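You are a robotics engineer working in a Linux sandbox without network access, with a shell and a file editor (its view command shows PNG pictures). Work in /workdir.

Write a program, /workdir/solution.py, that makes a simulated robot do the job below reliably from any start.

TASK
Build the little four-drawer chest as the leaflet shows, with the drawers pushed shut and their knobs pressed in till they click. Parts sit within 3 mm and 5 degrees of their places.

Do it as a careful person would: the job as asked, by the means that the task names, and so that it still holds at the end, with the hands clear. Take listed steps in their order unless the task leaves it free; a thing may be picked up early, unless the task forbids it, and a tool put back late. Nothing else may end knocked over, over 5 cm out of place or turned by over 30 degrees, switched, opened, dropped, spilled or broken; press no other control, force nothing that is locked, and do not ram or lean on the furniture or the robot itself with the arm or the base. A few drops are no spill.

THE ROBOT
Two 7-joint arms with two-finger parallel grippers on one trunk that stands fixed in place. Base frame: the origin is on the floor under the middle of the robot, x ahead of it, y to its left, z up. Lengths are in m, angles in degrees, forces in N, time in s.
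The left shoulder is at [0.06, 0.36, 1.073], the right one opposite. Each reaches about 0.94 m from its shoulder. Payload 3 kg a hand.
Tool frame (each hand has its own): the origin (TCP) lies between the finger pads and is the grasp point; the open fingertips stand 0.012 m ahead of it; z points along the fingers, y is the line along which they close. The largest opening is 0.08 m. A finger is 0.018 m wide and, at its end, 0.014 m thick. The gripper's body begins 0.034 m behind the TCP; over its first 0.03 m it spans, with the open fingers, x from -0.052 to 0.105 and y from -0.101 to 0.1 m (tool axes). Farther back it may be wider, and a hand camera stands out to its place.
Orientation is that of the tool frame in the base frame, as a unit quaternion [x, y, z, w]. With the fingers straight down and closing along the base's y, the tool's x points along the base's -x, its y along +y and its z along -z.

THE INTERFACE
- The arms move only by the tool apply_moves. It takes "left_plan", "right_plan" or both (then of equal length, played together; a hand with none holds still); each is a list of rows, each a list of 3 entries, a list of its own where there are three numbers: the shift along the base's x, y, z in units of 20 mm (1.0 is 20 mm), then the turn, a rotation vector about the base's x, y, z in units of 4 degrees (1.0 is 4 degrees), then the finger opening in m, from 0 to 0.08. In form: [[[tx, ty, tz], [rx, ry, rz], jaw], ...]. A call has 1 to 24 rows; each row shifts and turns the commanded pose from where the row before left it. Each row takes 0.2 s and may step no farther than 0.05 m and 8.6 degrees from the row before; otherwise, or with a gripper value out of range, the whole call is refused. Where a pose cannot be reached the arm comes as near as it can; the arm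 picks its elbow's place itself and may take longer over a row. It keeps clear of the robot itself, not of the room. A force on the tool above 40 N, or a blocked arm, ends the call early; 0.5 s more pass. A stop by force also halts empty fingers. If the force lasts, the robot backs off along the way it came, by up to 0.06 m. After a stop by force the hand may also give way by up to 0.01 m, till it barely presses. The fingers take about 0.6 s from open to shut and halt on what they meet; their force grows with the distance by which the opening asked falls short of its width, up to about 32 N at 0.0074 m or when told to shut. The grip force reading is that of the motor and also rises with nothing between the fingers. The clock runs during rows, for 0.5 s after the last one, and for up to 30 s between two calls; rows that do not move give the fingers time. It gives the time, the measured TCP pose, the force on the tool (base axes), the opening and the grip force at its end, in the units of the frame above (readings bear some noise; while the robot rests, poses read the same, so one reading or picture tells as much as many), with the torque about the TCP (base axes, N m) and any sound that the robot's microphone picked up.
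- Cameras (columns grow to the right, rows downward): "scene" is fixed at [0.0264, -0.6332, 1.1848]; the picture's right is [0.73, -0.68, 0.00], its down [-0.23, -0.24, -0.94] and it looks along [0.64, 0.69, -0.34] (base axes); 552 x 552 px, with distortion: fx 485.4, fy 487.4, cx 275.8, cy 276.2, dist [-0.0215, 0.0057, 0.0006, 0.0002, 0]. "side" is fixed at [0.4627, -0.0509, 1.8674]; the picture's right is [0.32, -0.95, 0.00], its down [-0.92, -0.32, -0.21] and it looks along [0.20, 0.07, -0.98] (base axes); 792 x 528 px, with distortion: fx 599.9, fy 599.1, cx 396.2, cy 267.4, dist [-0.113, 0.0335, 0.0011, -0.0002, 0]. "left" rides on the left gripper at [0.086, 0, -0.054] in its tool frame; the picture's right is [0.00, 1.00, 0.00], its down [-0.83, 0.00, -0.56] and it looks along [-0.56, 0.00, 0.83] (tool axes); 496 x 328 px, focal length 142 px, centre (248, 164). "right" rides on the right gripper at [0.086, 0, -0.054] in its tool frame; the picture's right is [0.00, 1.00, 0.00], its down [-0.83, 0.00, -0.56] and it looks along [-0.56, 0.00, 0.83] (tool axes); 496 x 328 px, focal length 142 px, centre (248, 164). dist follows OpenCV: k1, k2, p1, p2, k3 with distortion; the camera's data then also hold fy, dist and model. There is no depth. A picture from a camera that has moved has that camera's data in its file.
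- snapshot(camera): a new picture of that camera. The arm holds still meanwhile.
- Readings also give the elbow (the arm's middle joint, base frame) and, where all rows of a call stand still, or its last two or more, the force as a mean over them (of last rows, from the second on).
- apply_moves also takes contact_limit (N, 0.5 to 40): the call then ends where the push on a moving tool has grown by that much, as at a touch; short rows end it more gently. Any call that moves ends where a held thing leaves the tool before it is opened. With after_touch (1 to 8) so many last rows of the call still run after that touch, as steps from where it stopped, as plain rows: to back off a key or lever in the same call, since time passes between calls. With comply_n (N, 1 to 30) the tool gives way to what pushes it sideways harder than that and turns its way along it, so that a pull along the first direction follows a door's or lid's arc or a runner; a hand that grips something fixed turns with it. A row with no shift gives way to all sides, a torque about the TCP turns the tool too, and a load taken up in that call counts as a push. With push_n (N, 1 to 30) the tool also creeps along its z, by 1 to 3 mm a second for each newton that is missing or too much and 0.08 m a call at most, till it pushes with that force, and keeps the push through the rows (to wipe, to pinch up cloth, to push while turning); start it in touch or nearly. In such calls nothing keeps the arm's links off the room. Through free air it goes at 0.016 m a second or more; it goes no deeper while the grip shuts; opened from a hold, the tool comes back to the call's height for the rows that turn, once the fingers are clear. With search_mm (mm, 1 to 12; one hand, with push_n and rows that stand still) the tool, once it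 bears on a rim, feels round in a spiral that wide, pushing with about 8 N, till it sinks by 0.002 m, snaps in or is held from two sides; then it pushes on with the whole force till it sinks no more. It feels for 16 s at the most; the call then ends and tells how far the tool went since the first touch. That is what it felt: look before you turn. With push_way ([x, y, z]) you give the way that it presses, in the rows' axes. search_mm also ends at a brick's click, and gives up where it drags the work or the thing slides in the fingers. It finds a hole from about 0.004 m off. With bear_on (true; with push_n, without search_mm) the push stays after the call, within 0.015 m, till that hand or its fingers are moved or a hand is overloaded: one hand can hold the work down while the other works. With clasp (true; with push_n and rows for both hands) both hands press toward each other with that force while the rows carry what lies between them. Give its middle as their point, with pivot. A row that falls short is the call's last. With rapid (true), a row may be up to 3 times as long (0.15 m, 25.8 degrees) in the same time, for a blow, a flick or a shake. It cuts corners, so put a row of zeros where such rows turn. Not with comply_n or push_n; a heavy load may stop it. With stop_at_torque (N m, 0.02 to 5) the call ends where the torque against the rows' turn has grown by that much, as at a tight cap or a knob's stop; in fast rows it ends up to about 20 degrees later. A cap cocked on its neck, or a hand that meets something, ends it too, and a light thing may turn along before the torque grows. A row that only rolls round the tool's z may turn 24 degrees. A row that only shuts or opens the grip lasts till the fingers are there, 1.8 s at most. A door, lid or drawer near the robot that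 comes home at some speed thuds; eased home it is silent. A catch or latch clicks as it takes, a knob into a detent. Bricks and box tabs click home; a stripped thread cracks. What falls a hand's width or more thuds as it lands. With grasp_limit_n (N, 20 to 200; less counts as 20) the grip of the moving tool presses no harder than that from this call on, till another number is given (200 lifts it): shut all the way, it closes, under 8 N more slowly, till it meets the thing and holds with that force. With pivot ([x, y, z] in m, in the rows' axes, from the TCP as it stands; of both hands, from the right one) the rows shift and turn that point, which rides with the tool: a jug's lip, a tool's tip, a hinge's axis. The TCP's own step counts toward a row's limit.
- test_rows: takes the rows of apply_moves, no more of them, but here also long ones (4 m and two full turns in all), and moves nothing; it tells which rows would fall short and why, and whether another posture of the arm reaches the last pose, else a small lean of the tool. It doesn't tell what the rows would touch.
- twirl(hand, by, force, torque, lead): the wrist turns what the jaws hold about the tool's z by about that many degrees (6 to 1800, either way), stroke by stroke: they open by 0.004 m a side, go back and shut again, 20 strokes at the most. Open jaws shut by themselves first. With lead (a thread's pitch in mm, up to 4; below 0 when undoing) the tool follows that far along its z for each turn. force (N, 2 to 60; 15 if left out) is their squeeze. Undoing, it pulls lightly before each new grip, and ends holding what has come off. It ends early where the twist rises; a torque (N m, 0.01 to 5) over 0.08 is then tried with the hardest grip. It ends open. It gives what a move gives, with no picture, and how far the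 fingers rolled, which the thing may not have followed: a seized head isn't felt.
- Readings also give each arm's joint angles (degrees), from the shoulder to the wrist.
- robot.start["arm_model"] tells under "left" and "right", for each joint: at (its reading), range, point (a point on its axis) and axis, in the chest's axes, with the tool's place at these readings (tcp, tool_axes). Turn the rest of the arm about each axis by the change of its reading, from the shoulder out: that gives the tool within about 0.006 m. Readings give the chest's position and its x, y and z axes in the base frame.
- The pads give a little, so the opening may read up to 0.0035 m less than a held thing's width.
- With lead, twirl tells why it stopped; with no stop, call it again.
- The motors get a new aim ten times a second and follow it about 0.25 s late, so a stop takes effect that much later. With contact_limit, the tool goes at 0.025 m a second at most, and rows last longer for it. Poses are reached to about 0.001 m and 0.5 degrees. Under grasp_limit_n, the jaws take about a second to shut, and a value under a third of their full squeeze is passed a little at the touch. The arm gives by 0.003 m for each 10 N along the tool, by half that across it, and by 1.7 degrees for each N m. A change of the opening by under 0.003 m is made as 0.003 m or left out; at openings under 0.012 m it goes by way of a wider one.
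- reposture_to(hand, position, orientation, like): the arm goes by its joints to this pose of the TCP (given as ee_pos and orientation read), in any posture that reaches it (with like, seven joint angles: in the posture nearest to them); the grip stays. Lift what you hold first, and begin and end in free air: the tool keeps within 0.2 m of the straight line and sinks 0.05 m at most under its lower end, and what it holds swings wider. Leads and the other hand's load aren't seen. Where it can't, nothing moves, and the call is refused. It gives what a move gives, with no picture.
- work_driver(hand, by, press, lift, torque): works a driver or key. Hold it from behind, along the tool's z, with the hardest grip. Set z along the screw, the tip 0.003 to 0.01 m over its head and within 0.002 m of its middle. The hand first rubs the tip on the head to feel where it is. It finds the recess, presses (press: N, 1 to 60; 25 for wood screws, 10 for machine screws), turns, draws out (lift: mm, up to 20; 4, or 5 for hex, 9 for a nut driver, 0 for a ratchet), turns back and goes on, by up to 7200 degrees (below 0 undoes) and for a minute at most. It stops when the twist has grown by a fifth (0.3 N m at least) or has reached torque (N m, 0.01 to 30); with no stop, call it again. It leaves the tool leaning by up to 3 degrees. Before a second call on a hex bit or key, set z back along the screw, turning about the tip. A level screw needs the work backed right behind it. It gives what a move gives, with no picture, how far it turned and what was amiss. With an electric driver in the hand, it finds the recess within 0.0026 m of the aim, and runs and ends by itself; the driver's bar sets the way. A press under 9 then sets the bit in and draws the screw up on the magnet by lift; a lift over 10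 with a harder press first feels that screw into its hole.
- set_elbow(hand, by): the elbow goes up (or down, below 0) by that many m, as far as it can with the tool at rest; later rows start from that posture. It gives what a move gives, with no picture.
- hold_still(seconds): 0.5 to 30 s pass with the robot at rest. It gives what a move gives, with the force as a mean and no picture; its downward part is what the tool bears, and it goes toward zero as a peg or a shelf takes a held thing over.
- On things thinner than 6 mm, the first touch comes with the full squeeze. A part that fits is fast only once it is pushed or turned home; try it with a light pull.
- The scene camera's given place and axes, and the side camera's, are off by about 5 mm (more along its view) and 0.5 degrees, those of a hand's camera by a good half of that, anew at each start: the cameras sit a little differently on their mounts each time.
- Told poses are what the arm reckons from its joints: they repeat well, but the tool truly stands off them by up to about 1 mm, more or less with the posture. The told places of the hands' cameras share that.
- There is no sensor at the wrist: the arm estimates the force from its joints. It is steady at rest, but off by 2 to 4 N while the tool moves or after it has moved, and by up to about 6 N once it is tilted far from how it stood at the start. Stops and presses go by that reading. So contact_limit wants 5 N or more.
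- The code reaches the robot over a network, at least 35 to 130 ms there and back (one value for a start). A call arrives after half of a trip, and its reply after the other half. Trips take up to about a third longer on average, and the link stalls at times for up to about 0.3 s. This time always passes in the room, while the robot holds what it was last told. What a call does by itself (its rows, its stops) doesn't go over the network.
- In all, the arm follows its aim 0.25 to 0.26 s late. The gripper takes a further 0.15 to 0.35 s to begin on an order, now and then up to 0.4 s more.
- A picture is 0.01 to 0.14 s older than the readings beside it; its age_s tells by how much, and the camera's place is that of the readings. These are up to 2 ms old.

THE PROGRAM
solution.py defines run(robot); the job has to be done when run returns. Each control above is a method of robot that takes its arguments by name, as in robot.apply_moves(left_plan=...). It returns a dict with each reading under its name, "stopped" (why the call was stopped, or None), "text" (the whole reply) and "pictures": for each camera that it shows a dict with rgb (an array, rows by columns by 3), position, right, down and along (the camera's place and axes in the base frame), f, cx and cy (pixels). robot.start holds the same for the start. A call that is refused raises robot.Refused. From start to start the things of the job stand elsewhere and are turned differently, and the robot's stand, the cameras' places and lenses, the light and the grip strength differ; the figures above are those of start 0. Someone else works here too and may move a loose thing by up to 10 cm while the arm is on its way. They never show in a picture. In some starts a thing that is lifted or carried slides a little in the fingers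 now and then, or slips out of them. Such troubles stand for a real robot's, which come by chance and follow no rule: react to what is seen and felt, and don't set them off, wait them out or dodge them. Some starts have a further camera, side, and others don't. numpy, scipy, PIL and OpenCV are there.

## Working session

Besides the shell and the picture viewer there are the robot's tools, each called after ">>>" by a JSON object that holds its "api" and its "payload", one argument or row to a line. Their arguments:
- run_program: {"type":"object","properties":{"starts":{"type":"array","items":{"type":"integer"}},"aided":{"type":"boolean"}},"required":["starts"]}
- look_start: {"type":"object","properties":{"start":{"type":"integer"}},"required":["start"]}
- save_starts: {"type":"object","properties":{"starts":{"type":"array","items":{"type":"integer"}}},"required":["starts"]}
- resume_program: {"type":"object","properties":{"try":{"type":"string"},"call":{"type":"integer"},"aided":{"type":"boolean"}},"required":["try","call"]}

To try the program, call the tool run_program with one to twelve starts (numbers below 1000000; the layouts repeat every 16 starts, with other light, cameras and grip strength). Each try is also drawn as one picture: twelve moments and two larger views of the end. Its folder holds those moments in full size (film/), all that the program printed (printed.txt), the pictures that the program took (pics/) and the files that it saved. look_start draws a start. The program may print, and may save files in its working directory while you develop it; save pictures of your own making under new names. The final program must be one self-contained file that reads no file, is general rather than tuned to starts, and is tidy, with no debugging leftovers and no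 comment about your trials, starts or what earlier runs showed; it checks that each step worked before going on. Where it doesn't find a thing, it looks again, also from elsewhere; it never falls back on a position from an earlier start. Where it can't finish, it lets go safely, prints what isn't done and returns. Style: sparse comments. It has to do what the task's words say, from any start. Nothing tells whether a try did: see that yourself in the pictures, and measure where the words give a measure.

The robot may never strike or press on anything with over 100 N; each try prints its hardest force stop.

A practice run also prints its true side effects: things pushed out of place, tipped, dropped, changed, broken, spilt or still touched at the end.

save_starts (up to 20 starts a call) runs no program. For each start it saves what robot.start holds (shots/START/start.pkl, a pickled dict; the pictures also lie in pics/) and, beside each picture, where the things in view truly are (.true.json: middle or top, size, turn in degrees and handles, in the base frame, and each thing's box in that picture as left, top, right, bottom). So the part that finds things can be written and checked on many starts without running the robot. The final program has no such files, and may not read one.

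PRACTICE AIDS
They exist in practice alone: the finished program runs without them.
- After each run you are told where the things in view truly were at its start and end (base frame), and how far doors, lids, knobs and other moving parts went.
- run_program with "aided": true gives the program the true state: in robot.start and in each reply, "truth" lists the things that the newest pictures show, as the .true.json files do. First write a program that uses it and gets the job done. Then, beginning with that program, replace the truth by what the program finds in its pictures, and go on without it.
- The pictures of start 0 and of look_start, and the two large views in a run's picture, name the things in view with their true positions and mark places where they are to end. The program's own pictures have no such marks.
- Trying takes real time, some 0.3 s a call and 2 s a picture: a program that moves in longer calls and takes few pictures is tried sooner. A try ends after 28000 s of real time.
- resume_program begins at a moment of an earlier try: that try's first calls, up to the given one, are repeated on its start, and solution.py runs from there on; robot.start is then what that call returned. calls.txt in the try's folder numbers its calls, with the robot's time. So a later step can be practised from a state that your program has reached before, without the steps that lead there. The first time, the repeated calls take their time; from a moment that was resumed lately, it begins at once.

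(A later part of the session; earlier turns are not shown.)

```bash
cd /workdir; cat src/j_handler.py
```

```text
# ---------------------------------------------------------------- picking up and putting down

# The tool's pose in the part's frame, the opening to come with, and the width read when it is held.
Grip = namedtuple("Grip", "pose jaw width")
FRONT_TILT = 47


def grips(point, headings, tilts, jaw, width, flip=False):
    return [Grip(tool_at(np.array(point) * MM, heading, tilt, flip), jaw * MM, width * MM)
            for tilt in tilts for heading in headings]


PANEL_GRIPS = grips((0, 0, 90), (90, -90), (0, 15, 28), 32, 12)
BACK_GRIPS = [grip for x in (-34, 34) for grip in grips((x, 0, 87.5), (0, 180), (0, 12), 22, 6)]
DOWEL_GRIPS = grips((0, 0, 31), range(0, 360, 30), (0, 20, 36), 24, 7)
TOP_GRIPS = grips((0, 0, 33), (0, 180), (0, 20, 35), 40, 14)
DRAWER_GRIPS = grips((0, -43.5, 41), (90,), (FRONT_TILT,), 59, 54, True)
KNOB_GRIPS = grips((0, -11, 11), (90,), (FRONT_TILT,), 30, 16.5, True)
SHIFTING_GRIPS = {DRAWER: grips((0, -42, 44), (0, 180), (0, 15), 26, 9),
                  KNOB: grips((0, -6.7, 7), (90, -90), (0, 20), 30, 16.5)
                  + grips((0, 0, 8), (0, 180), (0, 15), 38, 25.4)}
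# Offsets in mm at which a held part feels for its opening: along the finger pads, and across them.
PECKS = [(0, 0), (1.6, 0), (-1.6, 0), (0, 1.3), (0, -1.3), (3.2, 0), (-3.2, 0), (4.8, 0), (-4.8, 0)]


def backed(T, height):
    """The tool drawn back along its fingers till it is so much higher."""
    return shifted(T, T[:3, 2] * height / T[2, 2])


def lifted(take):
    """Where the tool takes a thing first: up, and a hand that leans far also back, from under what overhangs it."""
    return backed(raised(take, 0.012), 0.03 * (take[2, 2] > -0.72))


def fingertip(T):
    """The lowest point of the shut fingers."""
    x, y = -np.sign(T[2, :2]) * (np.abs(T[2, :2]) > 0.1)
    return move(T, (0.009 * x, 0.0145 * y, 0.0124))


def leaning(corner, roll, pitch):
    """A panel's lean that makes one corner of its foot the lowest point."""
    return frame(corner) @ turn("y", np.sign(corner[0]) * roll) @ turn("x", -np.sign(corner[1]) * pitch) @ frame(-corner)


def misfit(shape, T, seat):
    """How far the lower part of a shape is from its seat, as a share of what is allowed."""
    points = shape.points[shape.points[:, 2] < 0.02]
    return np.abs((move(T, points) - move(seat, points)) / (0.003, 0.003, 0.0025)).max()


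class Handler(Seer):
    def carries(self, parts, grips, ref, way):
        """Options for taking one of the parts along the way, a list of its poses in the frame of ref."""
        for part, grip in itertools.product(parts, grips):
            take, put = part.pose @ grip.pose, [ref.pose @ X @ grip.pose for X in way]
            top = max(take[2, 3] + part.shape.high[2] + 0.03, put[0][2, 3])
            poses = [backed(take, 0.055), take, lifted(take), at_height(lifted(take), top), at_height(put[0], top), *put]
            for arm in self.nearest_arms(take, put[-1]):
                if arm is not self.steadying and in_range(arm, poses):
                    taking = [raised(poses[0], 0.08)] + poses[:4]
                    if (clear(sampled(taking[2::-1] + taking[1:], 0.015, 9), grip.jaw, self.obstacles(arm))
                            and clear(sampled(poses[4:], 0.015, 9), grip.jaw, self.obstacles(arm, part))):
                        yield arm, poses, (part, grip, way)

    def fetch(self, options):
        """Picks up the part of the first option that works; returns the arm and the way for it, or None."""
        option = self.choose(options)
        if option:
            arm, _, (part, grip, way) = option
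            self.grasp(arm, part, grip)
            return arm, way

    def grasp(self, arm, part, grip):
        def take():
            return part.pose @ grip.pose

        hover = move(part.pose, part.shape.points)[:, 2].max() - take()[2, 3] + 0.022
        arm.jaw, planned = grip.jaw, part.pose
        self.travel(arm, backed(take(), max(hover + 0.02, 0.055)))
        for _ in range(4):
            view = arm.look()
            moved = self.sight(view, part)
            if apart(planned, part.pose)[0] > 0.012:
                raise Trouble(f"the {part.name} has been moved")
            if moved < 1.5 * MM and arm.pose[2, 3] < take()[2, 3] + hover + 0.01:
                break
            arm.go(backed(take(), hover), pace=0.02)
        if part.shape is DOWEL:
            self.triangulate(arm, view, part)
            arm.go(backed(take(), hover - 0.006), pace=0.02)
        if arm.feel(between(arm.aim, take())[:3]) and arm.pose[2, 3] > take()[2, 3] + 2.5 * MM:
            raise Trouble(f"the fingers met something on their way to the {part.name}", part)
        for tries_left in (1, 0):
            arm.grip(0)
            arm.rest()
            excess = arm.width - grip.width
            if abs(excess) < 3 * MM:
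                break
            arm.grip(grip.jaw)
            if excess < 0 or not tries_left:
                raise Trouble(f"the fingers missed the {part.name}", part)
            arm.shift(UP * 1.5 * MM)  # they may have shut on its holder
        arm.grip_used, arm.held, part.origin = grip, part, part.pose
        offset = (inv(arm.pose) @ take())[:3, 3] * (1, 0, 1)
        part.pose = part.gripped = shifted(inv(grip.pose), offset)
        part.hand = arm.hand
        taken = arm.aim
        arm.go(raised(taken, 0.012), lifted(taken), pace=0.008)

    def release(self, arm, away):
        part, arm.held = arm.held, None
        part.pose, part.hand = arm.pose @ part.pose, None
        arm.grip(arm.grip_used.jaw)
        arm.rest(1)
        arm.shift(away, 0.01)

    def tool_for(self, arm, pose):
        return pose @ inv(arm.held.pose)

    def short(self, arm, pose, way):
        """How far the held part still has to go along the way to get to a pose."""
        return between(arm.pose @ arm.held.pose, pose)[:3] @ way

    def advance(self, arm, pose, limit=6):
        """Moves the held part to a pose, by the hand's true lean, unless it touches something first."""
        reached = frame(arm.aim[:3, 3], arm.pose[:3, :3]) @ arm.held.pose
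        return arm.feel(between(reached, pose)[:3], limit)

    def observe(self, arm, ref):
        """Measures the held part and the chest in one picture."""
        view, chest = arm.look(), self.world.chest
        self.sight_held(view, arm.held)
        if arm.held is not self.world.top and self.sight(view, chest, 0.4) > 0.012:  # the top hides it
            raise Trouble("the chest has been moved")
        if ref is not chest:
            ref.pose, play = chest.pose @ ref.seat, 1.5 if ref.shape is DOWEL_HOLE else 0.7  # a side panel may lean
            fit([view], {ref: sigmas(play, 0.7, 0, 0, 0, 0.5, chest.pose[:3, :3])}, self.world.scene, (2, 1.2))

    def align(self, arm, ref, X):
        """Brings the held part to X in the frame of ref, as the hand's camera sees the two."""
        for look in range(4):
            self.observe(arm, ref)
            goal = self.tool_for(arm, ref.pose @ X)
            off, angle = apart(arm.aim, goal)
            if look and off < MM and angle < 0.4:
                break
            arm.go(goal, pace=0.008)

    def enter(self, arm, goal, way, depth):
        """Gets the held part into an opening that begins so far before the goal; feels for it if need be."""
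        aside, start = arm.pose[:3, 1], depth + 0.003
        across, inside = unit(np.cross(aside, way)), depth - np.clip(depth / 4, 0.003, 0.007)
        for a, b in PECKS:
            offset = (a * across + b * aside) * MM
            if not self.advance(arm, shifted(goal, offset - way * start)):
                self.advance(arm, shifted(goal, offset - way * max(depth - 0.022, -0.004)))
            if self.short(arm, goal, way) > inside:
                arm.press(way, 9, 3)
            if self.short(arm, goal, way) < inside:
                arm.held.pose = arm.held.gripped = shifted(arm.held.pose, -offset @ arm.pose[:3, :3])
                return True
            start = self.short(arm, goal, way) + 0.003
            arm.shift(-way * 0.005)
        self.advance(arm, shifted(goal, -way * inside))
        arm.press(way, 9, 2, search_mm=3)
        return self.short(arm, goal, way) < inside

    def corner_first(self, arm, goal, corner):
        """Dips a corner of the leaning panel into its slot, slides it to the slot's end and side, and rights it."""
        side, end = np.sign(corner[:2])
        stages = [(-2, -2.5, 5, 1.5), (-2, 1, 5, 1.5), (-2, 2, 5, 0), (1.5, 2, 5, 0), (2.5, 2, 0, 0)]
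        poses = [goal @ mm(side * x, end * y, 7) @ leaning(corner, roll, pitch) for x, y, roll, pitch in stages]
        arm.go(self.tool_for(arm, raised(poses[0], 0.008)), pace=0.008)
        self.advance(arm, raised(poses[0], -0.005), 5)
        tools = sampled([self.tool_for(arm, T) for T in poses], 0.002, 1)
        arm.play([between(A, B) for A, B in zip(tools, tools[1:])], push_n=6, push_way=[0, 0, -1])

    def lower(self, arm, seat, depth, corner=None):
        """Lowers the held part into its seat on the chest, which it enters so far above it."""
        part, chest = arm.held, self.world.chest
        ref = Part("hole", DOWEL_HOLE, frame(seat[:3, 3])) if part.shape is DOWEL else chest
        self.travel(arm, self.tool_for(arm, raised(chest.pose @ seat, depth + 0.018)))
        for _ in range(3):
            self.align(arm, ref, raised(inv(ref.seat) @ seat, depth + 0.01))
            goal = ref.pose @ inv(ref.seat) @ seat
            if corner is not None:
                self.corner_first(arm, goal, corner)
            elif self.enter(arm, goal, -UP, depth) and self.short(arm, goal, -UP) > 2 * MM:
                arm.feel(-UP * (self.short(arm, goal, -UP) + 0.004), 12)
            arm.press(-UP, 12, 3)
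            stuck = corner is None and self.short(arm, goal, -UP) < 0.6 * depth  # lifting it would lift its seat too
            if not stuck:
                self.observe(arm, chest)
            if stuck or misfit(part.shape, arm.pose @ part.pose, chest.pose @ seat) < 1:
                high = part.shape is DOWEL or self.short(arm, goal, -UP) > 2 * MM
                self.release(arm, UP * 0.04)
                if high:
                    self.tamp(arm, part, goal)
                self.world.attach(part, seat)
                return self.sight(arm.look(), chest, 0.35)
            arm.shift(UP * (depth + 0.012 - self.short(arm, goal, -UP)), 0.006)
        raise Trouble(f"the {part.name} does not go into its seat", chest)

    def tamp(self, arm, part, goal):
        """Pushes a part down to the goal with the shut fingertips, which also feel whether it is there."""
        head, proud = move(goal, (0, 0, part.shape.high[2])), np.inf
        arm.grip(0)
        self.try_travel(arm, tool_at(head + UP * 0.04, yaw_of(arm.aim) + 180))
        for force, rows in [(12, 5), (20, 5)] + [(30, 20)] * 5:
            arm.go(shifted(arm.aim, (head - fingertip(arm.aim)) * (1, 1, 0)), pace=0.015)
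            arm.feel(UP * (head - fingertip(arm.pose) - 0.003))
            arm.press(-UP, force, rows)
            before, proud = proud, fingertip(arm.pose)[2] - head[2]
            arm.shift(UP * (0.008 + force * 0.0004))
            if proud < 1.2 * MM or force == 30 and proud < 2.7 * MM and before - proud < 0.2 * MM:
                break
        arm.shift(UP * 0.02)
        if proud < -5 * MM:
            raise Trouble(f"the {part.name} is not in its seat", part)
        if proud > 3 * MM:
            print(f"The {part.name} stands {proud / MM:.0f} mm proud of its place.")

    def set_down(self, arm, pose):
        part = arm.held
        self.travel(arm, self.tool_for(arm, raised(pose, 0.018)))
        self.sight_held(arm.look(), part)
        arm.go(self.tool_for(arm, raised(pose, 0.01)), pace=0.008)
        arm.feel(-UP * 0.018, 5)
        self.release(arm, UP * 0.04)
        part.pose = pose
        self.sight(arm.look(), part)

    def put_back(self, arm):
        """Returns what the hand holds to where it was taken, else sets it down on what is below."""
        part = arm.held
        if part and self.route(arm, self.tool_for(arm, raised(part.origin, 0.018))):
            self.set_down(arm, part.origin)
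        elif part:
            arm.feel(-UP * (move(arm.pose @ part.pose, part.shape.points)[:, 2].min() - self.world.level + 0.005), 5)
            self.release(arm, UP * 0.04)
            raise Trouble(f"the {part.name} could not be put back", part)

    def relocate(self, parts, grips, places):
        """Sets one of the parts down at one of the places."""
        bench = self.world.bench
        ways = [[inv(bench.pose) @ raised(T, 0.015), inv(bench.pose) @ T] for T in places]
        for way in ways:
            taken = self.fetch(self.carries(parts, grips, bench, way))
            if taken:
                self.set_down(taken[0], bench.pose @ way[-1])
                return True
```

```bash
cd /workdir; cat src/k_job.py
```

```text
# ---------------------------------------------------------------- the job

DRAWER_WAY = [mm(0, -128, 6), mm(0, -106, 0.75), mm(0, -40, 0.75)]
KNOB_WAY = [KNOB_SEAT @ mm(0, -45, 0), KNOB_SEAT]
HOLD_SPOTS = [(x, 0.042, 0.132) for x in (0, -0.03, 0.03, -0.07, 0.07)] + [(x, 0.022, 0.132) for x in (-0.07, 0.07)]
DRAWER_PUSH = tool_at((0, -0.0615, 0.026), 90, FRONT_TILT, True)


def either_way(seat):
    return [seat, seat @ turn("z", 180)]


def on_tips(T, flip):
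    """The tool pose that has the lowest edge of its leaning fingertips where T has its origin."""
    return T @ mm(9 if flip else -9, 0, -12)


# Leaning fingertips set into a slot of the plinth, by which it can be slid and turned.
WEDGES = [Grip(mm(x, y, 22) @ turn("z", heading) @ on_tips(tool_at((-0.0045, 0, -0.004), 0, 22, flip), flip), jaw, 0)
          for x, y, jaw in [(0, -3.5, 0.055)] + [(x, y, jaw) for y, jaw in ((3, 0.06), (-18, 0.03), (24, 0.03))
                                                 for x in (-PITCH, PITCH)]
          for flip in (False, True) for heading in (0, 180)]
# Fingertips pressed on its rim, which only draw it along.
DRAGS = [Grip(mm(x, y, 22) @ on_tips(tool_at((0, 0, 0), heading, 30), False), 0.04, 0)
         for x, y, heading in ((0, -60, 90), (0, 63, -90), (-82, 0, 0), (82, 0, 180))]


class Job(Handler):
    def __init__(self, robot):
        super().__init__(robot)
        self.station = None

    # ---- where the chest is built

    def gap_middle(self, x):
        """The bench's y halfway between rack and board at its x."""
        back, sides = inv(self.world.bench.pose), []
        for plate in (self.world.rack, self.world.board):
            points = move(back @ plate.pose, plate.shape.points)
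            points = points[np.abs(points[:, 0] - x) < 0.08]
            sides.append(points[np.abs(points[:, 1]).argmin(), 1])
        return np.mean(sides), np.sign(sides[0] - sides[1])

    def front_poses(self, chest):
        """Where the tool has to be for the drawers and knobs of a chest with this pose."""
        return [chest @ seat @ X @ grip.pose for seat in DRAWER_SEATS
                for way, grip in ((DRAWER_WAY, DRAWER_GRIPS[0]), (KNOB_WAY, KNOB_GRIPS[0])) for X in way]

    def holds(self, arm, chest):
        """Options for bearing on the top with shut fingers, out of the way of the hand that works at the front."""
        things = [hand_at(T, 0.06) for T in self.front_poses(chest)[8:]]
        carcass = Thing("chest", self.world.carcass, chest)
        for tilt, spot, heading, roll in itertools.product((0, 15, 30, 45, 60), HOLD_SPOTS, range(0, 360, 30), (0, 180, 90, 270)):
            T = chest @ tool_at(spot, heading, tilt) @ turn("z", roll)
            T = shifted(T, T[:3, 3] - fingertip(T))
            poses = [raised(T, 0.05), T]
            if in_range(arm, poses) and clear(poses[::-1], 0, things, 0.012) and clear([raised(T, 0.004)], 0, [carcass]):
                yield arm, poses, None

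    def suits(self, chest):
        world, back = self.world, self.world.panels[3]
        arm, front = self.nearest_arms(world.board.pose)[0], self.front_poses(chest)
        fixed = [world.bench, world.rack, world.board]
        if any(touch(PLINTH, raised(chest, 0.008), t.shape, t.pose, 0.006) for t in fixed):
            return False
        if not (clear(front, 0.06, fixed + world.knobs + world.drawers, 0.002) and self.postures(arm, front)):
            return False
        backs = ([back.pose @ grip.pose, chest @ S @ grip.pose] for grip in BACK_GRIPS for S in either_way(back.seat))
        return (any(self.postures(hand, [poses[0], raised(poses[1], 0.12), poses[1]]) for poses in backs for hand in self.arms)
                and any(self.postures(arm.other, poses) for _, poses, _ in self.holds(arm.other, chest)))

    def choose_station(self):
        for yaw, x, aside in itertools.product((0, 20, -20, 50, -50), (0.135, 0.115, 0.1, 0.085), (0.025, 0.012, 0)):
            y, to_rack = self.gap_middle(x)
            station = self.world.bench.pose @ flat(x, y + to_rack * aside, 0, yaw) @ FACING
            if self.suits(station):
                self.station = station
                return
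        raise Trouble("no place to build the chest at")

    # ---- step 1: the plinth

    def plinth_path(self):
        world, start = self.world, self.world.chest.pose
        things = world.obstacles(world.chest, world.bench, world.leaflet, *world.dowels)
        spots = [move(world.bench.pose, (x, self.gap_middle(x)[0] + dy, 0))
                 for x in (0.16, 0.135, 0.19, 0.11, 0.22) for dy in (0, 0.008, -0.008)]
        ways = [[]] + [[frame(p, start[:3, :3]), frame(p, self.station[:3, :3])] for p in spots]
        for margin, way in itertools.product((0.012, 0.005, 0.001), ways):
            path = sampled([start, *way, self.station], 0.01, 5)
            free = [T for T in path if min(apart(T, end)[0] + apart(T, end)[1] * 0.002 for end in (start, self.station)) > 2 * margin]
            if not any(touch(PLINTH, T, t.shape, t.pose, margin) for T in free for t in things):
                return path
        raise Trouble("no room to slide the plinth")

    def clear_dowels(self, path):
        """Stands the dowels aside that are in the plinth's way or would be shut in by the chest."""
        world = self.world
        for dowel in world.dowels:
            others, walls = world.obstacles(world.chest, *world.panels), Thing("chest", world.walls, self.station)
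            takes = ([backed(T, 0.06), T, raised(T, 0.11)] for T in (dowel.pose @ grip.pose for grip in DOWEL_GRIPS))
            in_way = any(touch(PLINTH, T, DOWEL, dowel.pose, 0.01) for T in path)
            if in_way or not any(clear(poses, 0.024, others) and clear(sampled(poses, 0.02, 9), 0.024, [walls], 0.005)
                                 and any(self.postures(arm, poses) for arm in self.arms) for poses in takes):
                if not self.relocate([dowel], DOWEL_GRIPS, self.free_places(dowel, path[::2])) and in_way:
                    raise Trouble("a dowel is in the plinth's way")

    def free_places(self, part, plinths):
        """Places on level ground where the part stands well apart from everything, the nearest first."""
        world = self.world
        points = np.vstack([move(t.pose, t.shape.points) for t in world.obstacles(part, world.bench, world.leaflet)])
        points = points[points[:, 2] > world.level + 0.012]
        tree = cKDTree(np.vstack([points] + [move(T, PLINTH.points) for T in plinths])[:, :2])
        spots = np.mgrid[0.035:0.2:0.012, -0.4:0.4:0.012, 0:1].reshape(3, -1).T
        spots = move(world.bench.pose, spots[np.abs(spots[:, 1] - self.gap_middle(0.14)[0]) > 0.145])
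        spots = spots[tree.query(spots[:, :2])[0] > 0.034]
        places = []
        for p in spots[np.argsort(np.linalg.norm(spots - part.pose[:3, 3], axis=1))]:
            T = world.stood(frame(p, part.pose[:3, :3]), part.shape)
            even = len({world.ground(p + 0.012 * np.array([a, b, 0])) for a in (-1, 1) for b in (-1, 1)}) == 1
            if (even and all(apart(T, other)[0] > 0.025 for other in places) and world.vacant(part, raised(T, 0.002), 0)
                    and not any(touch(PLINTH, P, part.shape, T) for P in plinths)):
                places.append(T)
                if len(places) == 8:
                    break
        return places

    def strokes(self, path):
        for wedges, share in itertools.product((WEDGES, DRAGS), (1, 0.7, 0.45, 0.25)):
            stretch = path[:max(2, int(share * len(path)))]
            for wedge in wedges if wedges is WEDGES or apart(path[0], stretch[-1])[1] < 8 else []:
                poses = [T @ wedge.pose for T in stretch]
                checked = [raised(poses[0], 0.06), raised(poses[0], 0.03)] + poses[::2] + [poses[-1], raised(poses[-1], 0.04)]
                for arm in self.nearest_arms(poses[0], poses[-1]):
                    if in_range(arm, poses) and clear(checked, wedge.jaw, self.obstacles(arm, self.world.chest), 0.004):
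                        yield arm, checked[1:2] + poses[:-1:max(4, len(poses) // 10)] + checked[-2:], (wedge, stretch)

    def bring_plinth(self):
        chest = self.world.chest
        for _ in range(10):
            off, angle = apart(chest.pose, self.station)
            if off < 0.006 and angle < 3:
                self.station = chest.pose
                return self.clear_dowels([chest.pose])
            path = self.plinth_path()
            self.clear_dowels(path)
            option = self.choose(self.strokes(path))
            if not option:
                raise Trouble("no way to slide the plinth")
            arm, _, (wedge, stretch) = option
            arm.jaw = wedge.jaw
            self.travel(arm, raised(chest.pose @ wedge.pose, 0.06))
            for height in (0.02, 0.008):
                view = arm.look()
                self.sight(view, chest)
                if self.world.slot_contrast([view]) < -0.05:
                    chest.pose = chest.pose @ turn("z", 180)
                if np.any(np.greater(apart(chest.pose, path[0]), (0.008, 6))):
                    raise Trouble("the plinth is not as it was")
                arm.go(raised(chest.pose @ wedge.pose, height), pace=0.02)
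            arm.feel(-UP * 0.012)
            if arm.pose[2, 3] > (chest.pose @ wedge.pose)[2, 3] + 0.006:
                raise Trouble("the fingertips missed the plinth's slot", chest)
            arm.press(-UP, 8, 3)
            poses = [T @ wedge.pose for T in sampled([chest.pose] + stretch[1:], 0.005, 3)]
            arm.play([between(A, B) * [1, 1, 0, 0, 0, 1] for A, B in zip(poses, poses[1:])], push_n=8, push_way=[0, 0, -1])
            chest.pose = flat(*(arm.pose @ inv(wedge.pose))[:2, 3], self.world.level, yaw_of(arm.pose @ inv(wedge.pose)))
            arm.shift(UP * 0.05)
            self.sight(arm.look(), chest)
        raise Trouble("the plinth does not get to its place")

    # ---- steps 2 to 6: the carcass

    def fit_from_above(self, parts, choices, depth, corner=None):
        """Fits one of the parts by the first of the choices (grip, seat) that the arms can manage."""
        loose, lean = [part for part in parts if not part.fitted], np.eye(4) if corner is None else leaning(corner, 5, 0)
        ways = ((grip, [raised(S, depth + 0.018), raised(S @ lean, 0.004), S]) for grip, S in choices)
        taken = self.fetch(option for grip, way in ways for option in self.carries(loose, [grip], self.world.chest, way))
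        if not taken:
            raise Trouble(f"no way to fit the {parts[0].name}", min(loose, key=lambda part: part.match))
        arm, way = taken
        self.lower(arm, way[-1], depth, corner)

    def fit_panel(self, panel):
        if panel.shape is BACK:
            self.fit_from_above([panel], itertools.product(BACK_GRIPS, either_way(panel.seat)), 0.096)
        else:
            corner = {LEFT_SIDE: (-6, -53, 0), RIGHT_SIDE: (6, 53, 0), MIDDLE: (-6, -46.5, 0)}[panel.shape]
            self.fit_from_above([panel], itertools.product(PANEL_GRIPS, [panel.seat]), 0.008, np.array(corner) * MM)

    def fit_dowel(self, seat):
        """The camera had best look along the panel: then a dowel that misses its hole cannot pass beside it."""
        choices = [(grip, S) for heading in (90, 60, 120, 30, 150, 0) for grip in DOWEL_GRIPS
                   for S in either_way(seat @ turn("z", heading - yaw_of(grip.pose)))]
        self.fit_from_above(self.world.dowels, choices, 0.014)

    def fit_top(self):
        top = self.world.top
        self.fit_from_above([top], itertools.product(TOP_GRIPS, either_way(top.seat)), 0.016)

    # ---- steps 7 and 8: drawers and knobs

    def steady_chest(self):
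        if self.steadying:
            return
        chest = self.world.chest
        option = self.choose(self.holds(self.nearest_arms(self.world.board.pose)[1], chest.pose))
        if not option:
            raise Trouble("no way to hold the chest")
        arm, (above, T), _ = option
        arm.jaw = 0
        self.travel(arm, above)
        if self.sight(arm.look(), chest, enough=0.35) > 0.008:
            raise Trouble("the chest has been moved")
        arm.go(raised(T, 0.008), pace=0.02)
        arm.feel(-UP * 0.014)
        arm.press(-UP, 26, bear_on=True)
        self.steadying = arm

    def leave_chest(self):
        if self.steadying:
            arm, self.steadying = self.steadying, None
            arm.shift(UP * 0.04, 0.008)

    def fetch_from_board(self, parts, grips, ref, way):
        """Picks up a drawer or knob for the front. One that is out of the wrist's reach is first set down nearer."""
        loose = [part for part in parts if not part.fitted]

        def handy(place):
            twin = Thing("twin", parts[0].shape, place)
            return any(self.postures(arm, poses) for arm, poses, _ in self.carries([twin], grips, ref, way))

        for _ in range(3):
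            self.steady_chest()
            taken = self.fetch(self.carries(loose, grips, ref, way))
            if taken:
                return taken[0]
            homes = [part.holder.pose @ part.home for part in parts]
            places = [T for T in homes if all(apart(T, part.pose)[0] > 0.05 for part in loose) and handy(T)]
            self.leave_chest()
            if not self.relocate(loose, SHIFTING_GRIPS[parts[0].shape], places):
                break
        raise Trouble(f"no way to take a {parts[0].name}", min(loose, key=lambda part: part.match))

    def fit_drawer(self, seat):
        world, chest = self.world, self.world.chest
        arm = self.fetch_from_board(world.drawers, DRAWER_GRIPS, chest, [seat @ X for X in DRAWER_WAY])
        drawer = arm.held
        self.travel(arm, self.tool_for(arm, chest.pose @ seat @ DRAWER_WAY[0]))
        for _ in range(4):
            self.align(arm, chest, seat @ DRAWER_WAY[1])
            inward, goal = chest.pose[:3, 1], chest.pose @ seat @ mm(0, 0, 0.75)
            if self.enter(arm, goal, inward, 0.093):
                arm.feel(inward * (self.short(arm, goal, inward) - 0.04), 10)
            if self.short(arm, goal, inward) < 0.046:
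                self.release(arm, -inward * 0.035)
                return world.attach(drawer, seat)
            arm.shift(inward * (self.short(arm, goal, inward) - 0.112), 0.006)
        raise Trouble("the drawer does not go into its opening")

    def shut(self, seat):
        """Pushes a drawer home with the shut fingertips."""
        self.steady_chest()
        arm, chest = self.steadying.other, self.world.chest
        inward, home = chest.pose[:3, 1], chest.pose @ seat @ DRAWER_PUSH
        arm.grip(0)
        if not self.choose([(arm, [shifted(home, -inward * 0.055), shifted(home, -inward * 0.003)], None)]):
            raise Trouble("no way to shut the drawer")
        self.travel(arm, shifted(home, -inward * 0.055))
        for limit in (7, 14, 22):
            arm.feel(inward * (between(arm.pose, home)[:3] @ inward + 0.004), limit)
            stop = arm.pose
            if between(stop, home)[:3] @ inward < 1.5 * MM:
                break
        arm.shift(-inward * 0.05)
        self.sight(arm.look(), chest, 0.4)
        if between(stop, chest.pose @ seat @ DRAWER_PUSH)[:3] @ inward > 5 * MM:
            raise Trouble("the drawer is not shut")

    def fit_knob(self, drawer):
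        chest = self.world.chest
        arm = self.fetch_from_board(self.world.knobs, KNOB_GRIPS, drawer, KNOB_WAY)
        knob, clicks = arm.held, arm.clicks
        self.travel(arm, self.tool_for(arm, drawer.pose @ KNOB_WAY[0]))
        for _ in range(3):
            self.align(arm, drawer, KNOB_SEAT @ mm(0, -38, 0))
            inward, goal = chest.pose[:3, 1], drawer.pose @ KNOB_SEAT
            for force in (12, 17, 23) if self.enter(arm, goal, inward, 0.0072) else ():
                if arm.clicks == clicks:
                    arm.press(inward, force, 6)
            if arm.clicks > clicks:
                self.release(arm, -inward * 0.045)
                return self.world.attach(knob, drawer.seat @ KNOB_SEAT)
            arm.shift(inward * (self.short(arm, goal, inward) - 0.05), 0.008)
        raise Trouble("the knob does not click in")

    # ---- the whole

    def attempt(self, step, *arguments):
        """Does a step, and again after a trouble, unless its part has been fitted by then."""
        lost, fitted = [], self.world.fitted
        for tries_left in range(6, -1, -1):
            try:
                self.recover(lost)
                return fitted == self.world.fitted and step(*arguments)
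            except Trouble as trouble:
                print("trouble:", trouble)
                if not tries_left:
                    raise
                lost += [trouble.missing] * (trouble.missing not in lost + [None])

    def recover(self, lost):
        for arm in self.arms:
            self.put_back(arm)
        while lost:
            self.leave_chest()
            self.search(lost[-1])
            lost.pop()

    def build(self):
        world = self.world
        self.attempt(self.find_bench)
        self.attempt(self.survey)
        self.choose_station()
        self.attempt(self.bring_plinth)
        for panel in world.panels:
            self.attempt(self.fit_panel, panel)
        for seat in DOWEL_SEATS:
            self.attempt(self.fit_dowel, seat)
        self.attempt(self.fit_top)
        for seat in DRAWER_SEATS:
            self.attempt(self.fit_drawer, seat)
            self.attempt(self.shut, seat)
        for drawer in sorted(world.drawers, key=lambda drawer: drawer.seat[2, 3]):
            self.attempt(self.fit_knob, drawer)

    def withdraw(self):
        """Lets go of everything and takes the hands clear."""
        for step, *arguments in [(self.put_back, arm) for arm in self.arms] + [(self.leave_chest,)] + [(self.retire, arm) for arm in self.arms]:
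            try:
                step(*arguments)
            except Trouble as trouble:
                print("trouble:", trouble)


def run(robot):
    job = Job(robot)
    try:
        job.build()
    except Trouble as trouble:
        print("Not finished:", trouble, "- not fitted:", ", ".join(p.name for p in job.world.parts[1:] if not p.fitted))
    job.withdraw()
```

>>> {"api": "run_program", "payload": {
  "starts": [17,24,26,27,29,31],
  "aided": true
}}

```text
start 17: the program ran to its end; ended at 431 s after 353 calls; force stops 0; side effects: none; picture: runs/033_start17/film.png
truly, at the start (base frame, m): chest plinth middle [0.624, -0.445, 0.751], turned 118.0 degrees; left side panel middle [0.82, -0.095, 0.801], turned -140.0 degrees; right side panel middle [0.725, -0.175, 0.801], turned -140.0 degrees; middle panel middle [0.77, -0.133, 0.801], turned -140.0 degrees; back panel middle [0.673, -0.234, 0.797], turned -50.0 degrees; dowel middle [0.725, -0.261, 0.764], turned -18.0 degrees; dowel middle [0.468, -0.349, 0.755], turned 77.0 degrees; chest top middle [0.88, -0.256, 0.768], turned -140.0 degrees; small drawer middle [0.538, -0.567, 0.771], turned -135.0 degrees; small drawer middle [0.487, -0.619, 0.771], turned -135.0 degrees; small drawer middle [0.435, -0.67, 0.771], turned -135.0 degrees; small drawer middle [0.384, -0.722, 0.771], turned -135.0 degrees; drawer knob middle [0.45, -0.478, 0.758], turned -135.0 degrees; drawer knob middle [0.398, -0.529, 0.758], turned -135.0 degrees; drawer knob middle [0.347, -0.581, 0.758], turned -135.0 degrees; drawer knob middle [0.295, -0.633, 0.758], turned -135.0 degrees
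truly, at the end (base frame, m): chest plinth middle [0.581, -0.387, 0.751], turned -117.0 degrees; left side panel middle [0.613, -0.331, 0.806], turned -117.0 degrees; right side panel middle [0.555, -0.445, 0.806], turned -117.0 degrees; middle panel middle [0.578, -0.385, 0.806], turned -117.0 degrees; back panel middle [0.623, -0.407, 0.81], turned -117.0 degrees; dowel middle [0.551, -0.447, 0.859], turned 142.0 degrees; dowel middle [0.612, -0.327, 0.859], turned -127.0 degrees; chest top middle [0.582, -0.387, 0.877], turned -117.0 degrees; small drawer middle [0.538, -0.567, 0.771], turned -135.0 degrees; small drawer middle [0.487, -0.619, 0.771], turned -135.0 degrees; small drawer middle [0.435, -0.67, 0.771], turned -135.0 degrees; small drawer middle [0.384, -0.722, 0.771], turned -135.0 degrees; drawer knob middle [0.45, -0.478, 0.758], turned -135.0 degrees; drawer knob middle [0.398, -0.529, 0.758], turned -135.0 degrees; drawer knob middle [0.347, -0.581, 0.758], turned -135.0 degrees; drawer knob middle [0.295, -0.633, 0.758], turned -135.0 degrees
_be9 ey58 g_p98 pan132 pan163 pan195 pan224 dow305 dow396 top424 trouble: no way to hold the chest
trouble: no way to hold the chest
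trouble: no way to hold the chest
trouble: no way to hold the chest
trouble: no way to hold the chest
trouble: no way to hold the chest
trouble: no way to hold the chest
Not finished: no way to hold the chest - not fitted: drawer, drawer, drawer, drawer, knob, knob, knob, knob

start 24: the program ran to its end; ended at 872 s after 706 calls; force stops 0; side effects: none; picture: runs/033_start24/film.png
truly, at the start (base frame, m): chest plinth middle [0.821, 0.041, 0.751], turned -98.0 degrees; left side panel middle [0.666, 0.411, 0.801], turned -87.0 degrees; right side panel middle [0.673, 0.287, 0.801], turned -87.0 degrees; middle panel middle [0.666, 0.349, 0.801], turned -87.0 degrees; back panel middle [0.689, 0.21, 0.797], turned 3.0 degrees; dowel middle [0.771, 0.176, 0.764], turned -115.0 degrees; dowel middle [0.691, 0.069, 0.755], turned -103.0 degrees; chest top middle [0.843, 0.35, 0.768], turned -11.0 degrees; small drawer middle [0.818, -0.12, 0.771], turned -89.0 degrees; small drawer middle [0.819, -0.193, 0.771], turned -89.0 degrees; small drawer middle [0.82, -0.266, 0.771], turned -89.0 degrees; small drawer middle [0.821, -0.339, 0.771], turned -89.0 degrees; drawer knob middle [0.692, -0.121, 0.758], turned -89.0 degrees; drawer knob middle [0.693, -0.194, 0.758], turned -89.0 degrees; drawer knob middle [0.694, -0.267, 0.758], turned -89.0 degrees; drawer knob middle [0.695, -0.34, 0.758], turned -89.0 degrees
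truly, at the end (base frame, m): chest plinth middle [0.735, 0.064, 0.751], turned -88.0 degrees; left side panel middle [0.736, 0.128, 0.806], turned -88.0 degrees; right side panel middle [0.74, 0.0, 0.806], turned -88.0 degrees; middle panel middle [0.731, 0.064, 0.806], turned -88.0 degrees; back panel middle [0.782, 0.066, 0.81], turned -88.0 degrees; dowel middle [0.737, -0.003, 0.861], turned -23.0 degrees; dowel middle [0.733, 0.131, 0.859], turned 79.0 degrees; chest top middle [0.735, 0.064, 0.877], turned 92.0 degrees; small drawer middle [0.733, 0.03, 0.835], turned -88.0 degrees; small drawer middle [0.731, 0.098, 0.784], turned -88.0 degrees; small drawer middle [0.733, 0.03, 0.784], turned -88.0 degrees; small drawer middle [0.731, 0.098, 0.835], turned -88.0 degrees; drawer knob middle [0.679, 0.096, 0.784], turned -88.0 degrees; drawer knob middle [0.68, 0.028, 0.784], turned -88.0 degrees; drawer knob middle [0.681, 0.029, 0.835], turned -88.0 degrees; drawer knob middle [0.678, 0.096, 0.835], turned -88.0 degrees
_be16 ey68 g_p142 pan176 pan205 pan236 pan265 dow323 dow410 top442 dra490 497 dra532 540 dra573 582 dra668 676 kno705 kno742 kno768 kno854

start 26: the program ran to its end; ended at 862 s after 688 calls; force stops 0; side effects: none; picture: runs/033_start26/film.png
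truly, at the start (base frame, m): chest plinth middle [0.716, 0.089, 0.751], turned -8.0 degrees; left side panel middle [0.638, 0.462, 0.801], turned -90.0 degrees; right side panel middle [0.638, 0.338, 0.801], turned -90.0 degrees; middle panel middle [0.635, 0.4, 0.801], turned -90.0 degrees; back panel middle [0.65, 0.26, 0.797], turned 0.0 degrees; dowel middle [0.628, 0.207, 0.755], turned 138.0 degrees; dowel middle [0.733, 0.267, 0.764], turned 92.0 degrees; chest top middle [0.823, 0.345, 0.768], turned -179.0 degrees; small drawer middle [0.782, -0.071, 0.771], turned -90.0 degrees; small drawer middle [0.782, -0.144, 0.771], turned -90.0 degrees; small drawer middle [0.782, -0.217, 0.771], turned -90.0 degrees; small drawer middle [0.782, -0.29, 0.771], turned -90.0 degrees; drawer knob middle [0.656, -0.07, 0.758], turned -90.0 degrees; drawer knob middle [0.656, -0.143, 0.758], turned -90.0 degrees; drawer knob middle [0.656, -0.216, 0.758], turned -90.0 degrees; drawer knob middle [0.656, -0.289, 0.758], turned -90.0 degrees
truly, at the end (base frame, m): chest plinth middle [0.72, 0.121, 0.751], turned -84.0 degrees; left side panel middle [0.716, 0.185, 0.806], turned -84.0 degrees; right side panel middle [0.73, 0.057, 0.806], turned -84.0 degrees; middle panel middle [0.717, 0.12, 0.806], turned -83.0 degrees; back panel middle [0.767, 0.125, 0.81], turned -84.0 degrees; dowel middle [0.712, 0.187, 0.859], turned -27.0 degrees; dowel middle [0.727, 0.054, 0.859], turned 63.0 degrees; chest top middle [0.719, 0.12, 0.877], turned 96.0 degrees; small drawer middle [0.722, 0.086, 0.835], turned -84.0 degrees; small drawer middle [0.713, 0.153, 0.784], turned -84.0 degrees; small drawer middle [0.72, 0.086, 0.784], turned -84.0 degrees; small drawer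 middle [0.714, 0.154, 0.835], turned -84.0 degrees; drawer knob middle [0.662, 0.148, 0.835], turned -84.0 degrees; drawer knob middle [0.66, 0.148, 0.784], turned -84.0 degrees; drawer knob middle [0.667, 0.08, 0.784], turned -84.0 degrees; drawer knob middle [0.669, 0.081, 0.835], turned -84.0 degrees
_be16 ey69 g_p140 pan173 pan214 pan258 pan286 dow333 dow375 top407 dra455 463 dra500 508 dra542 550 dra643 652 kno678 kno705 kno747 trouble: the chest has been moved
trouble: the chest has been moved
kno844

start 27: the program ran to its end; ended at 896 s after 964 calls; force stops 0; side effects: none; picture: runs/033_start27/film.png
truly, at the start (base frame, m): chest plinth middle [0.853, 0.009, 0.751], turned 9.0 degrees; left side panel middle [0.673, 0.409, 0.801], turned -88.0 degrees; right side panel middle [0.678, 0.285, 0.801], turned -88.0 degrees; middle panel middle [0.673, 0.347, 0.801], turned -88.0 degrees; back panel middle [0.693, 0.207, 0.797], turned 2.0 degrees; dowel middle [0.721, 0.098, 0.755], turned 50.0 degrees; dowel middle [0.648, 0.226, 0.764], turned 96.0 degrees; chest top middle [0.851, 0.328, 0.768], turned 109.0 degrees; small drawer middle [0.832, -0.121, 0.771], turned -90.0 degrees; small drawer middle [0.832, -0.194, 0.771], turned -90.0 degrees; small drawer middle [0.832, -0.267, 0.771], turned -90.0 degrees; small drawer middle [0.832, -0.34, 0.771], turned -90.0 degrees; drawer knob middle [0.706, -0.12, 0.758], turned -90.0 degrees; drawer knob middle [0.706, -0.193, 0.758], turned -90.0 degrees; drawer knob middle [0.706, -0.266, 0.758], turned -90.0 degrees; drawer knob middle [0.706, -0.339, 0.758], turned -90.0 degrees
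truly, at the end (base frame, m): chest plinth middle [0.731, 0.064, 0.751], turned -88.0 degrees; left side panel middle [0.827, 0.102, 0.762], turned 166.0 degrees; right side panel middle [0.678, 0.285, 0.801], turned -88.0 degrees; middle panel middle [0.673, 0.347, 0.801], turned -88.0 degrees; back panel middle [0.693, 0.207, 0.797], turned 2.0 degrees; dowel middle [0.75, 0.32, 0.764], turned 51.0 degrees; dowel middle [0.648, 0.226, 0.764], turned 96.0 degrees; chest top middle [0.851, 0.328, 0.768], turned 109.0 degrees; small drawer middle [0.832, -0.121, 0.771], turned -90.0 degrees; small drawer middle [0.832, -0.194, 0.771], turned -90.0 degrees; small drawer middle [0.832, -0.267, 0.771], turned -90.0 degrees; small drawer middle [0.832, -0.34, 0.771], turned -90.0 degrees; drawer knob middle [0.706, -0.12, 0.758], turned -90.0 degrees; drawer knob middle [0.706, -0.193, 0.758], turned -90.0 degrees; drawer knob middle [0.706, -0.266, 0.758], turned -90.0 degrees; drawer knob middle [0.706, -0.339, 0.758], turned -90.0 degrees
_be15 ey65 g_p168 trouble: the left side panel slipped out of the fingers
trouble: the left side panel was not found
trouble: no way to fit the left side panel
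trouble: the left side panel was not found
trouble: the left side panel was not found
trouble: the left side panel was not found
trouble: the left side panel was not found
Not finished: the left side panel was not found - not fitted: left side panel, right side panel, middle panel, back panel, dowel, dowel, top, drawer, drawer, drawer, drawer, knob, knob, knob, knob

start 29: the program ran to its end; ended at 958 s after 778 calls; force stops 0; side effects: none; picture: runs/033_start29/film.png
truly, at the start (base frame, m): chest plinth middle [0.859, 0.053, 0.751], turned -10.0 degrees; left side panel middle [0.687, 0.418, 0.801], turned -90.0 degrees; right side panel middle [0.688, 0.294, 0.801], turned -90.0 degrees; middle panel middle [0.684, 0.356, 0.801], turned -90.0 degrees; back panel middle [0.7, 0.216, 0.797], turned 0.0 degrees; dowel middle [0.698, 0.045, 0.755], turned 180.0 degrees; dowel middle [0.694, 0.076, 0.755], turned -47.0 degrees; chest top middle [0.849, 0.362, 0.768], turned -90.0 degrees; small drawer middle [0.833, -0.12, 0.771], turned -91.0 degrees; small drawer middle [0.832, -0.193, 0.771], turned -91.0 degrees; small drawer middle [0.831, -0.266, 0.771], turned -91.0 degrees; small drawer middle [0.83, -0.339, 0.771], turned -91.0 degrees; drawer knob middle [0.708, -0.117, 0.758], turned -91.0 degrees; drawer knob middle [0.707, -0.19, 0.758], turned -91.0 degrees; drawer knob middle [0.706, -0.263, 0.758], turned -91.0 degrees; drawer knob middle [0.705, -0.336, 0.758], turned -91.0 degrees
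truly, at the end (base frame, m): chest plinth middle [0.743, 0.068, 0.751], turned -89.0 degrees; left side panel middle [0.745, 0.132, 0.806], turned -89.0 degrees; right side panel middle [0.747, 0.004, 0.806], turned -89.0 degrees; middle panel middle [0.74, 0.067, 0.806], turned -89.0 degrees; back panel middle [0.79, 0.069, 0.81], turned -89.0 degrees; dowel middle [0.742, 0.135, 0.862], turned 0.0 degrees; dowel middle [0.744, 0.001, 0.859], turned -55.0 degrees; chest top middle [0.743, 0.068, 0.877], turned -89.0 degrees; small drawer middle [0.74, 0.034, 0.835], turned -89.0 degrees; small drawer middle [0.74, 0.101, 0.784], turned -89.0 degrees; small drawer middle [0.741, 0.034, 0.784], turned -89.0 degrees; small drawer middle [0.74, 0.102, 0.835], turned -89.0 degrees; drawer knob middle [0.688, 0.1, 0.784], turned -89.0 degrees; drawer knob middle [0.688, 0.033, 0.784], turned -89.0 degrees; drawer knob middle [0.687, 0.033, 0.835], turned -89.0 degrees; drawer knob middle [0.688, 0.101, 0.835], turned -89.0 degrees
_be16 ey70 trouble: the plinth is not where it was
g_p204 pan238 pan280 pan324 pan356 The dowel stands 3 mm proud of its place.
dow459 dow512 top551 dra600 608 dra643 651 dra686 696 dra788 796 kno825 kno851 kno880 kno939

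start 31: the program ran to its end; ended at 884 s after 944 calls; force stops 0; side effects: none; picture: runs/033_start31/film.png
truly, at the start (base frame, m): chest plinth middle [0.837, -0.005, 0.751], turned -89.0 degrees; left side panel middle [0.674, 0.374, 0.801], turned -91.0 degrees; right side panel middle [0.672, 0.25, 0.801], turned -91.0 degrees; middle panel middle [0.67, 0.312, 0.801], turned -91.0 degrees; back panel middle [0.682, 0.172, 0.797], turned -1.0 degrees; dowel middle [0.685, -0.006, 0.755], turned -61.0 degrees; dowel middle [0.683, 0.049, 0.755], turned 57.0 degrees; chest top middle [0.835, 0.314, 0.768], turned -91.0 degrees; small drawer middle [0.805, -0.172, 0.771], turned -83.0 degrees; small drawer middle [0.814, -0.244, 0.771], turned -83.0 degrees; small drawer middle [0.823, -0.317, 0.771], turned -83.0 degrees; small drawer middle [0.832, -0.389, 0.771], turned -83.0 degrees; drawer knob middle [0.681, -0.187, 0.758], turned -83.0 degrees; drawer knob middle [0.69, -0.259, 0.758], turned -83.0 degrees; drawer knob middle [0.698, -0.331, 0.758], turned -83.0 degrees; drawer knob middle [0.707, -0.404, 0.758], turned -83.0 degrees
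truly, at the end (base frame, m): chest plinth middle [0.734, 0.021, 0.751], turned -90.0 degrees; left side panel middle [0.737, 0.085, 0.806], turned -89.0 degrees; right side panel middle [0.741, -0.104, 0.766], turned 90.0 degrees; middle panel middle [0.67, 0.312, 0.801], turned -91.0 degrees; back panel middle [0.682, 0.172, 0.797], turned -1.0 degrees; dowel middle [0.726, -0.206, 0.764], turned -61.0 degrees; dowel middle [0.63, -0.242, 0.755], turned 57.0 degrees; chest top middle [0.835, 0.314, 0.768], turned -91.0 degrees; small drawer middle [0.807, -0.177, 0.771], turned -84.0 degrees; small drawer middle [0.814, -0.244, 0.771], turned -83.0 degrees; small drawer middle [0.823, -0.317, 0.771], turned -83.0 degrees; small drawer middle [0.832, -0.389, 0.771], turned -83.0 degrees; drawer knob middle [0.681, -0.187, 0.758], turned -83.0 degrees; drawer knob middle [0.69, -0.259, 0.758], turned -83.0 degrees; drawer knob middle [0.698, -0.331, 0.758], turned -83.0 degrees; drawer knob middle [0.707, -0.404, 0.758], turned -83.0 degrees
_be16 ey65 g_p175 pan206 trouble: the right side panel does not go into its seat
trouble: the right side panel could not be put back
trouble: the right side panel was not found
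trouble: the right side panel was not found
trouble: the right side panel was not found
trouble: the right side panel was not found
trouble: the right side panel was not found
Not finished: the right side panel was not found - not fitted: right side panel, middle panel, back panel, dowel, dowel, top, drawer, drawer, drawer, drawer, knob, knob, knob, knob
```

```bash
cd /workdir; cat tv.py; grep -n "TROUBLE\|# # " runs/033_start31/trace.txt | head -40; grep -n "TROUBLE\|# # " runs/033_start27/trace.txt | head -40
```

```text
"""compact trace: tv.py run t0 t1 [all]"""
import sys,re,glob
d=sorted(glob.glob('runs/%s*'%sys.argv[1]))[0]; t0,t1=float(sys.argv[2]),float(sys.argv[3]); t=0; full=len(sys.argv)>4
L=open(d+'/trace.txt').read().split('\n'); 
def sq(l):
    l=re.sub(r'\s+',' ',l).replace('[ ','[').replace(' ]',']').replace("'",'').replace('apply ','').replace('contact_limit','cl')
    l=re.sub(r', push_way: \[.*?\]','',l); l=re.sub(r'stopped in row (\d+) \(\w+ hand\): the force on the tool changed.*',r'TOUCH\1',l)
    l=re.sub(r'(\d)\.([ \]])',r'\1\2',l).replace('w0.0','w').replace('r[0 0 ','r[').replace('r[-0 0 ','r[').replace(' side panel','').replace(' panel','')
    l=re.sub(r'the \w+ tool went since the first touch: ','went',l).replace('push_n','p').replace('search_mm','S').replace('r[0 -0 ','r[').replace('r[-0 -0 ','r[').replace(' TRUE',' T').replace('# sight','#S').replace('# held','#H')
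    return l[:150]
for i,l in enumerate(L):
    if not l: continue
    l,_,q=l.partition(' @')
    if sys.argv[-1]=='q': l=re.sub(r' F\[.*','',l)+' '+q.replace(', ',' ')
    l=re.sub(r'(\| )?hardest press of base[^|]*(\| )?','',l)
    if l[0]!='#': t=float(l.split()[0])
    if t0<=t<=t1:
        nxt=L[i+1] if i+1<len(L) else ''
        plain=l[0]!='#' and '{' not in l and re.search(r'w0\.\d+ *$',l)
        if full or not plain or '{' in nxt: print(sq(l))
1:# # find_bench
6:# # survey
20:# # bring_plinth
90:# # fit_panel
116:# # fit_panel
165:# TROUBLE the right side panel does not go into its seat
179:# TROUBLE the right side panel could not be put back
222:# TROUBLE the right side panel was not found
257:# TROUBLE the right side panel was not found
292:# TROUBLE the right side panel was not found
328:# TROUBLE the right side panel was not found
363:# TROUBLE the right side panel was not found
1:# # find_bench
7:# # survey
25:# # bring_plinth
99:# # fit_panel
111:# TROUBLE the left side panel slipped out of the fingers
147:# TROUBLE the left side panel was not found
175:# TROUBLE no way to fit the left side panel
212:# TROUBLE the left side panel was not found
252:# TROUBLE the left side panel was not found
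292:# TROUBLE the left side panel was not found
331:# TROUBLE the left side panel was not found
```

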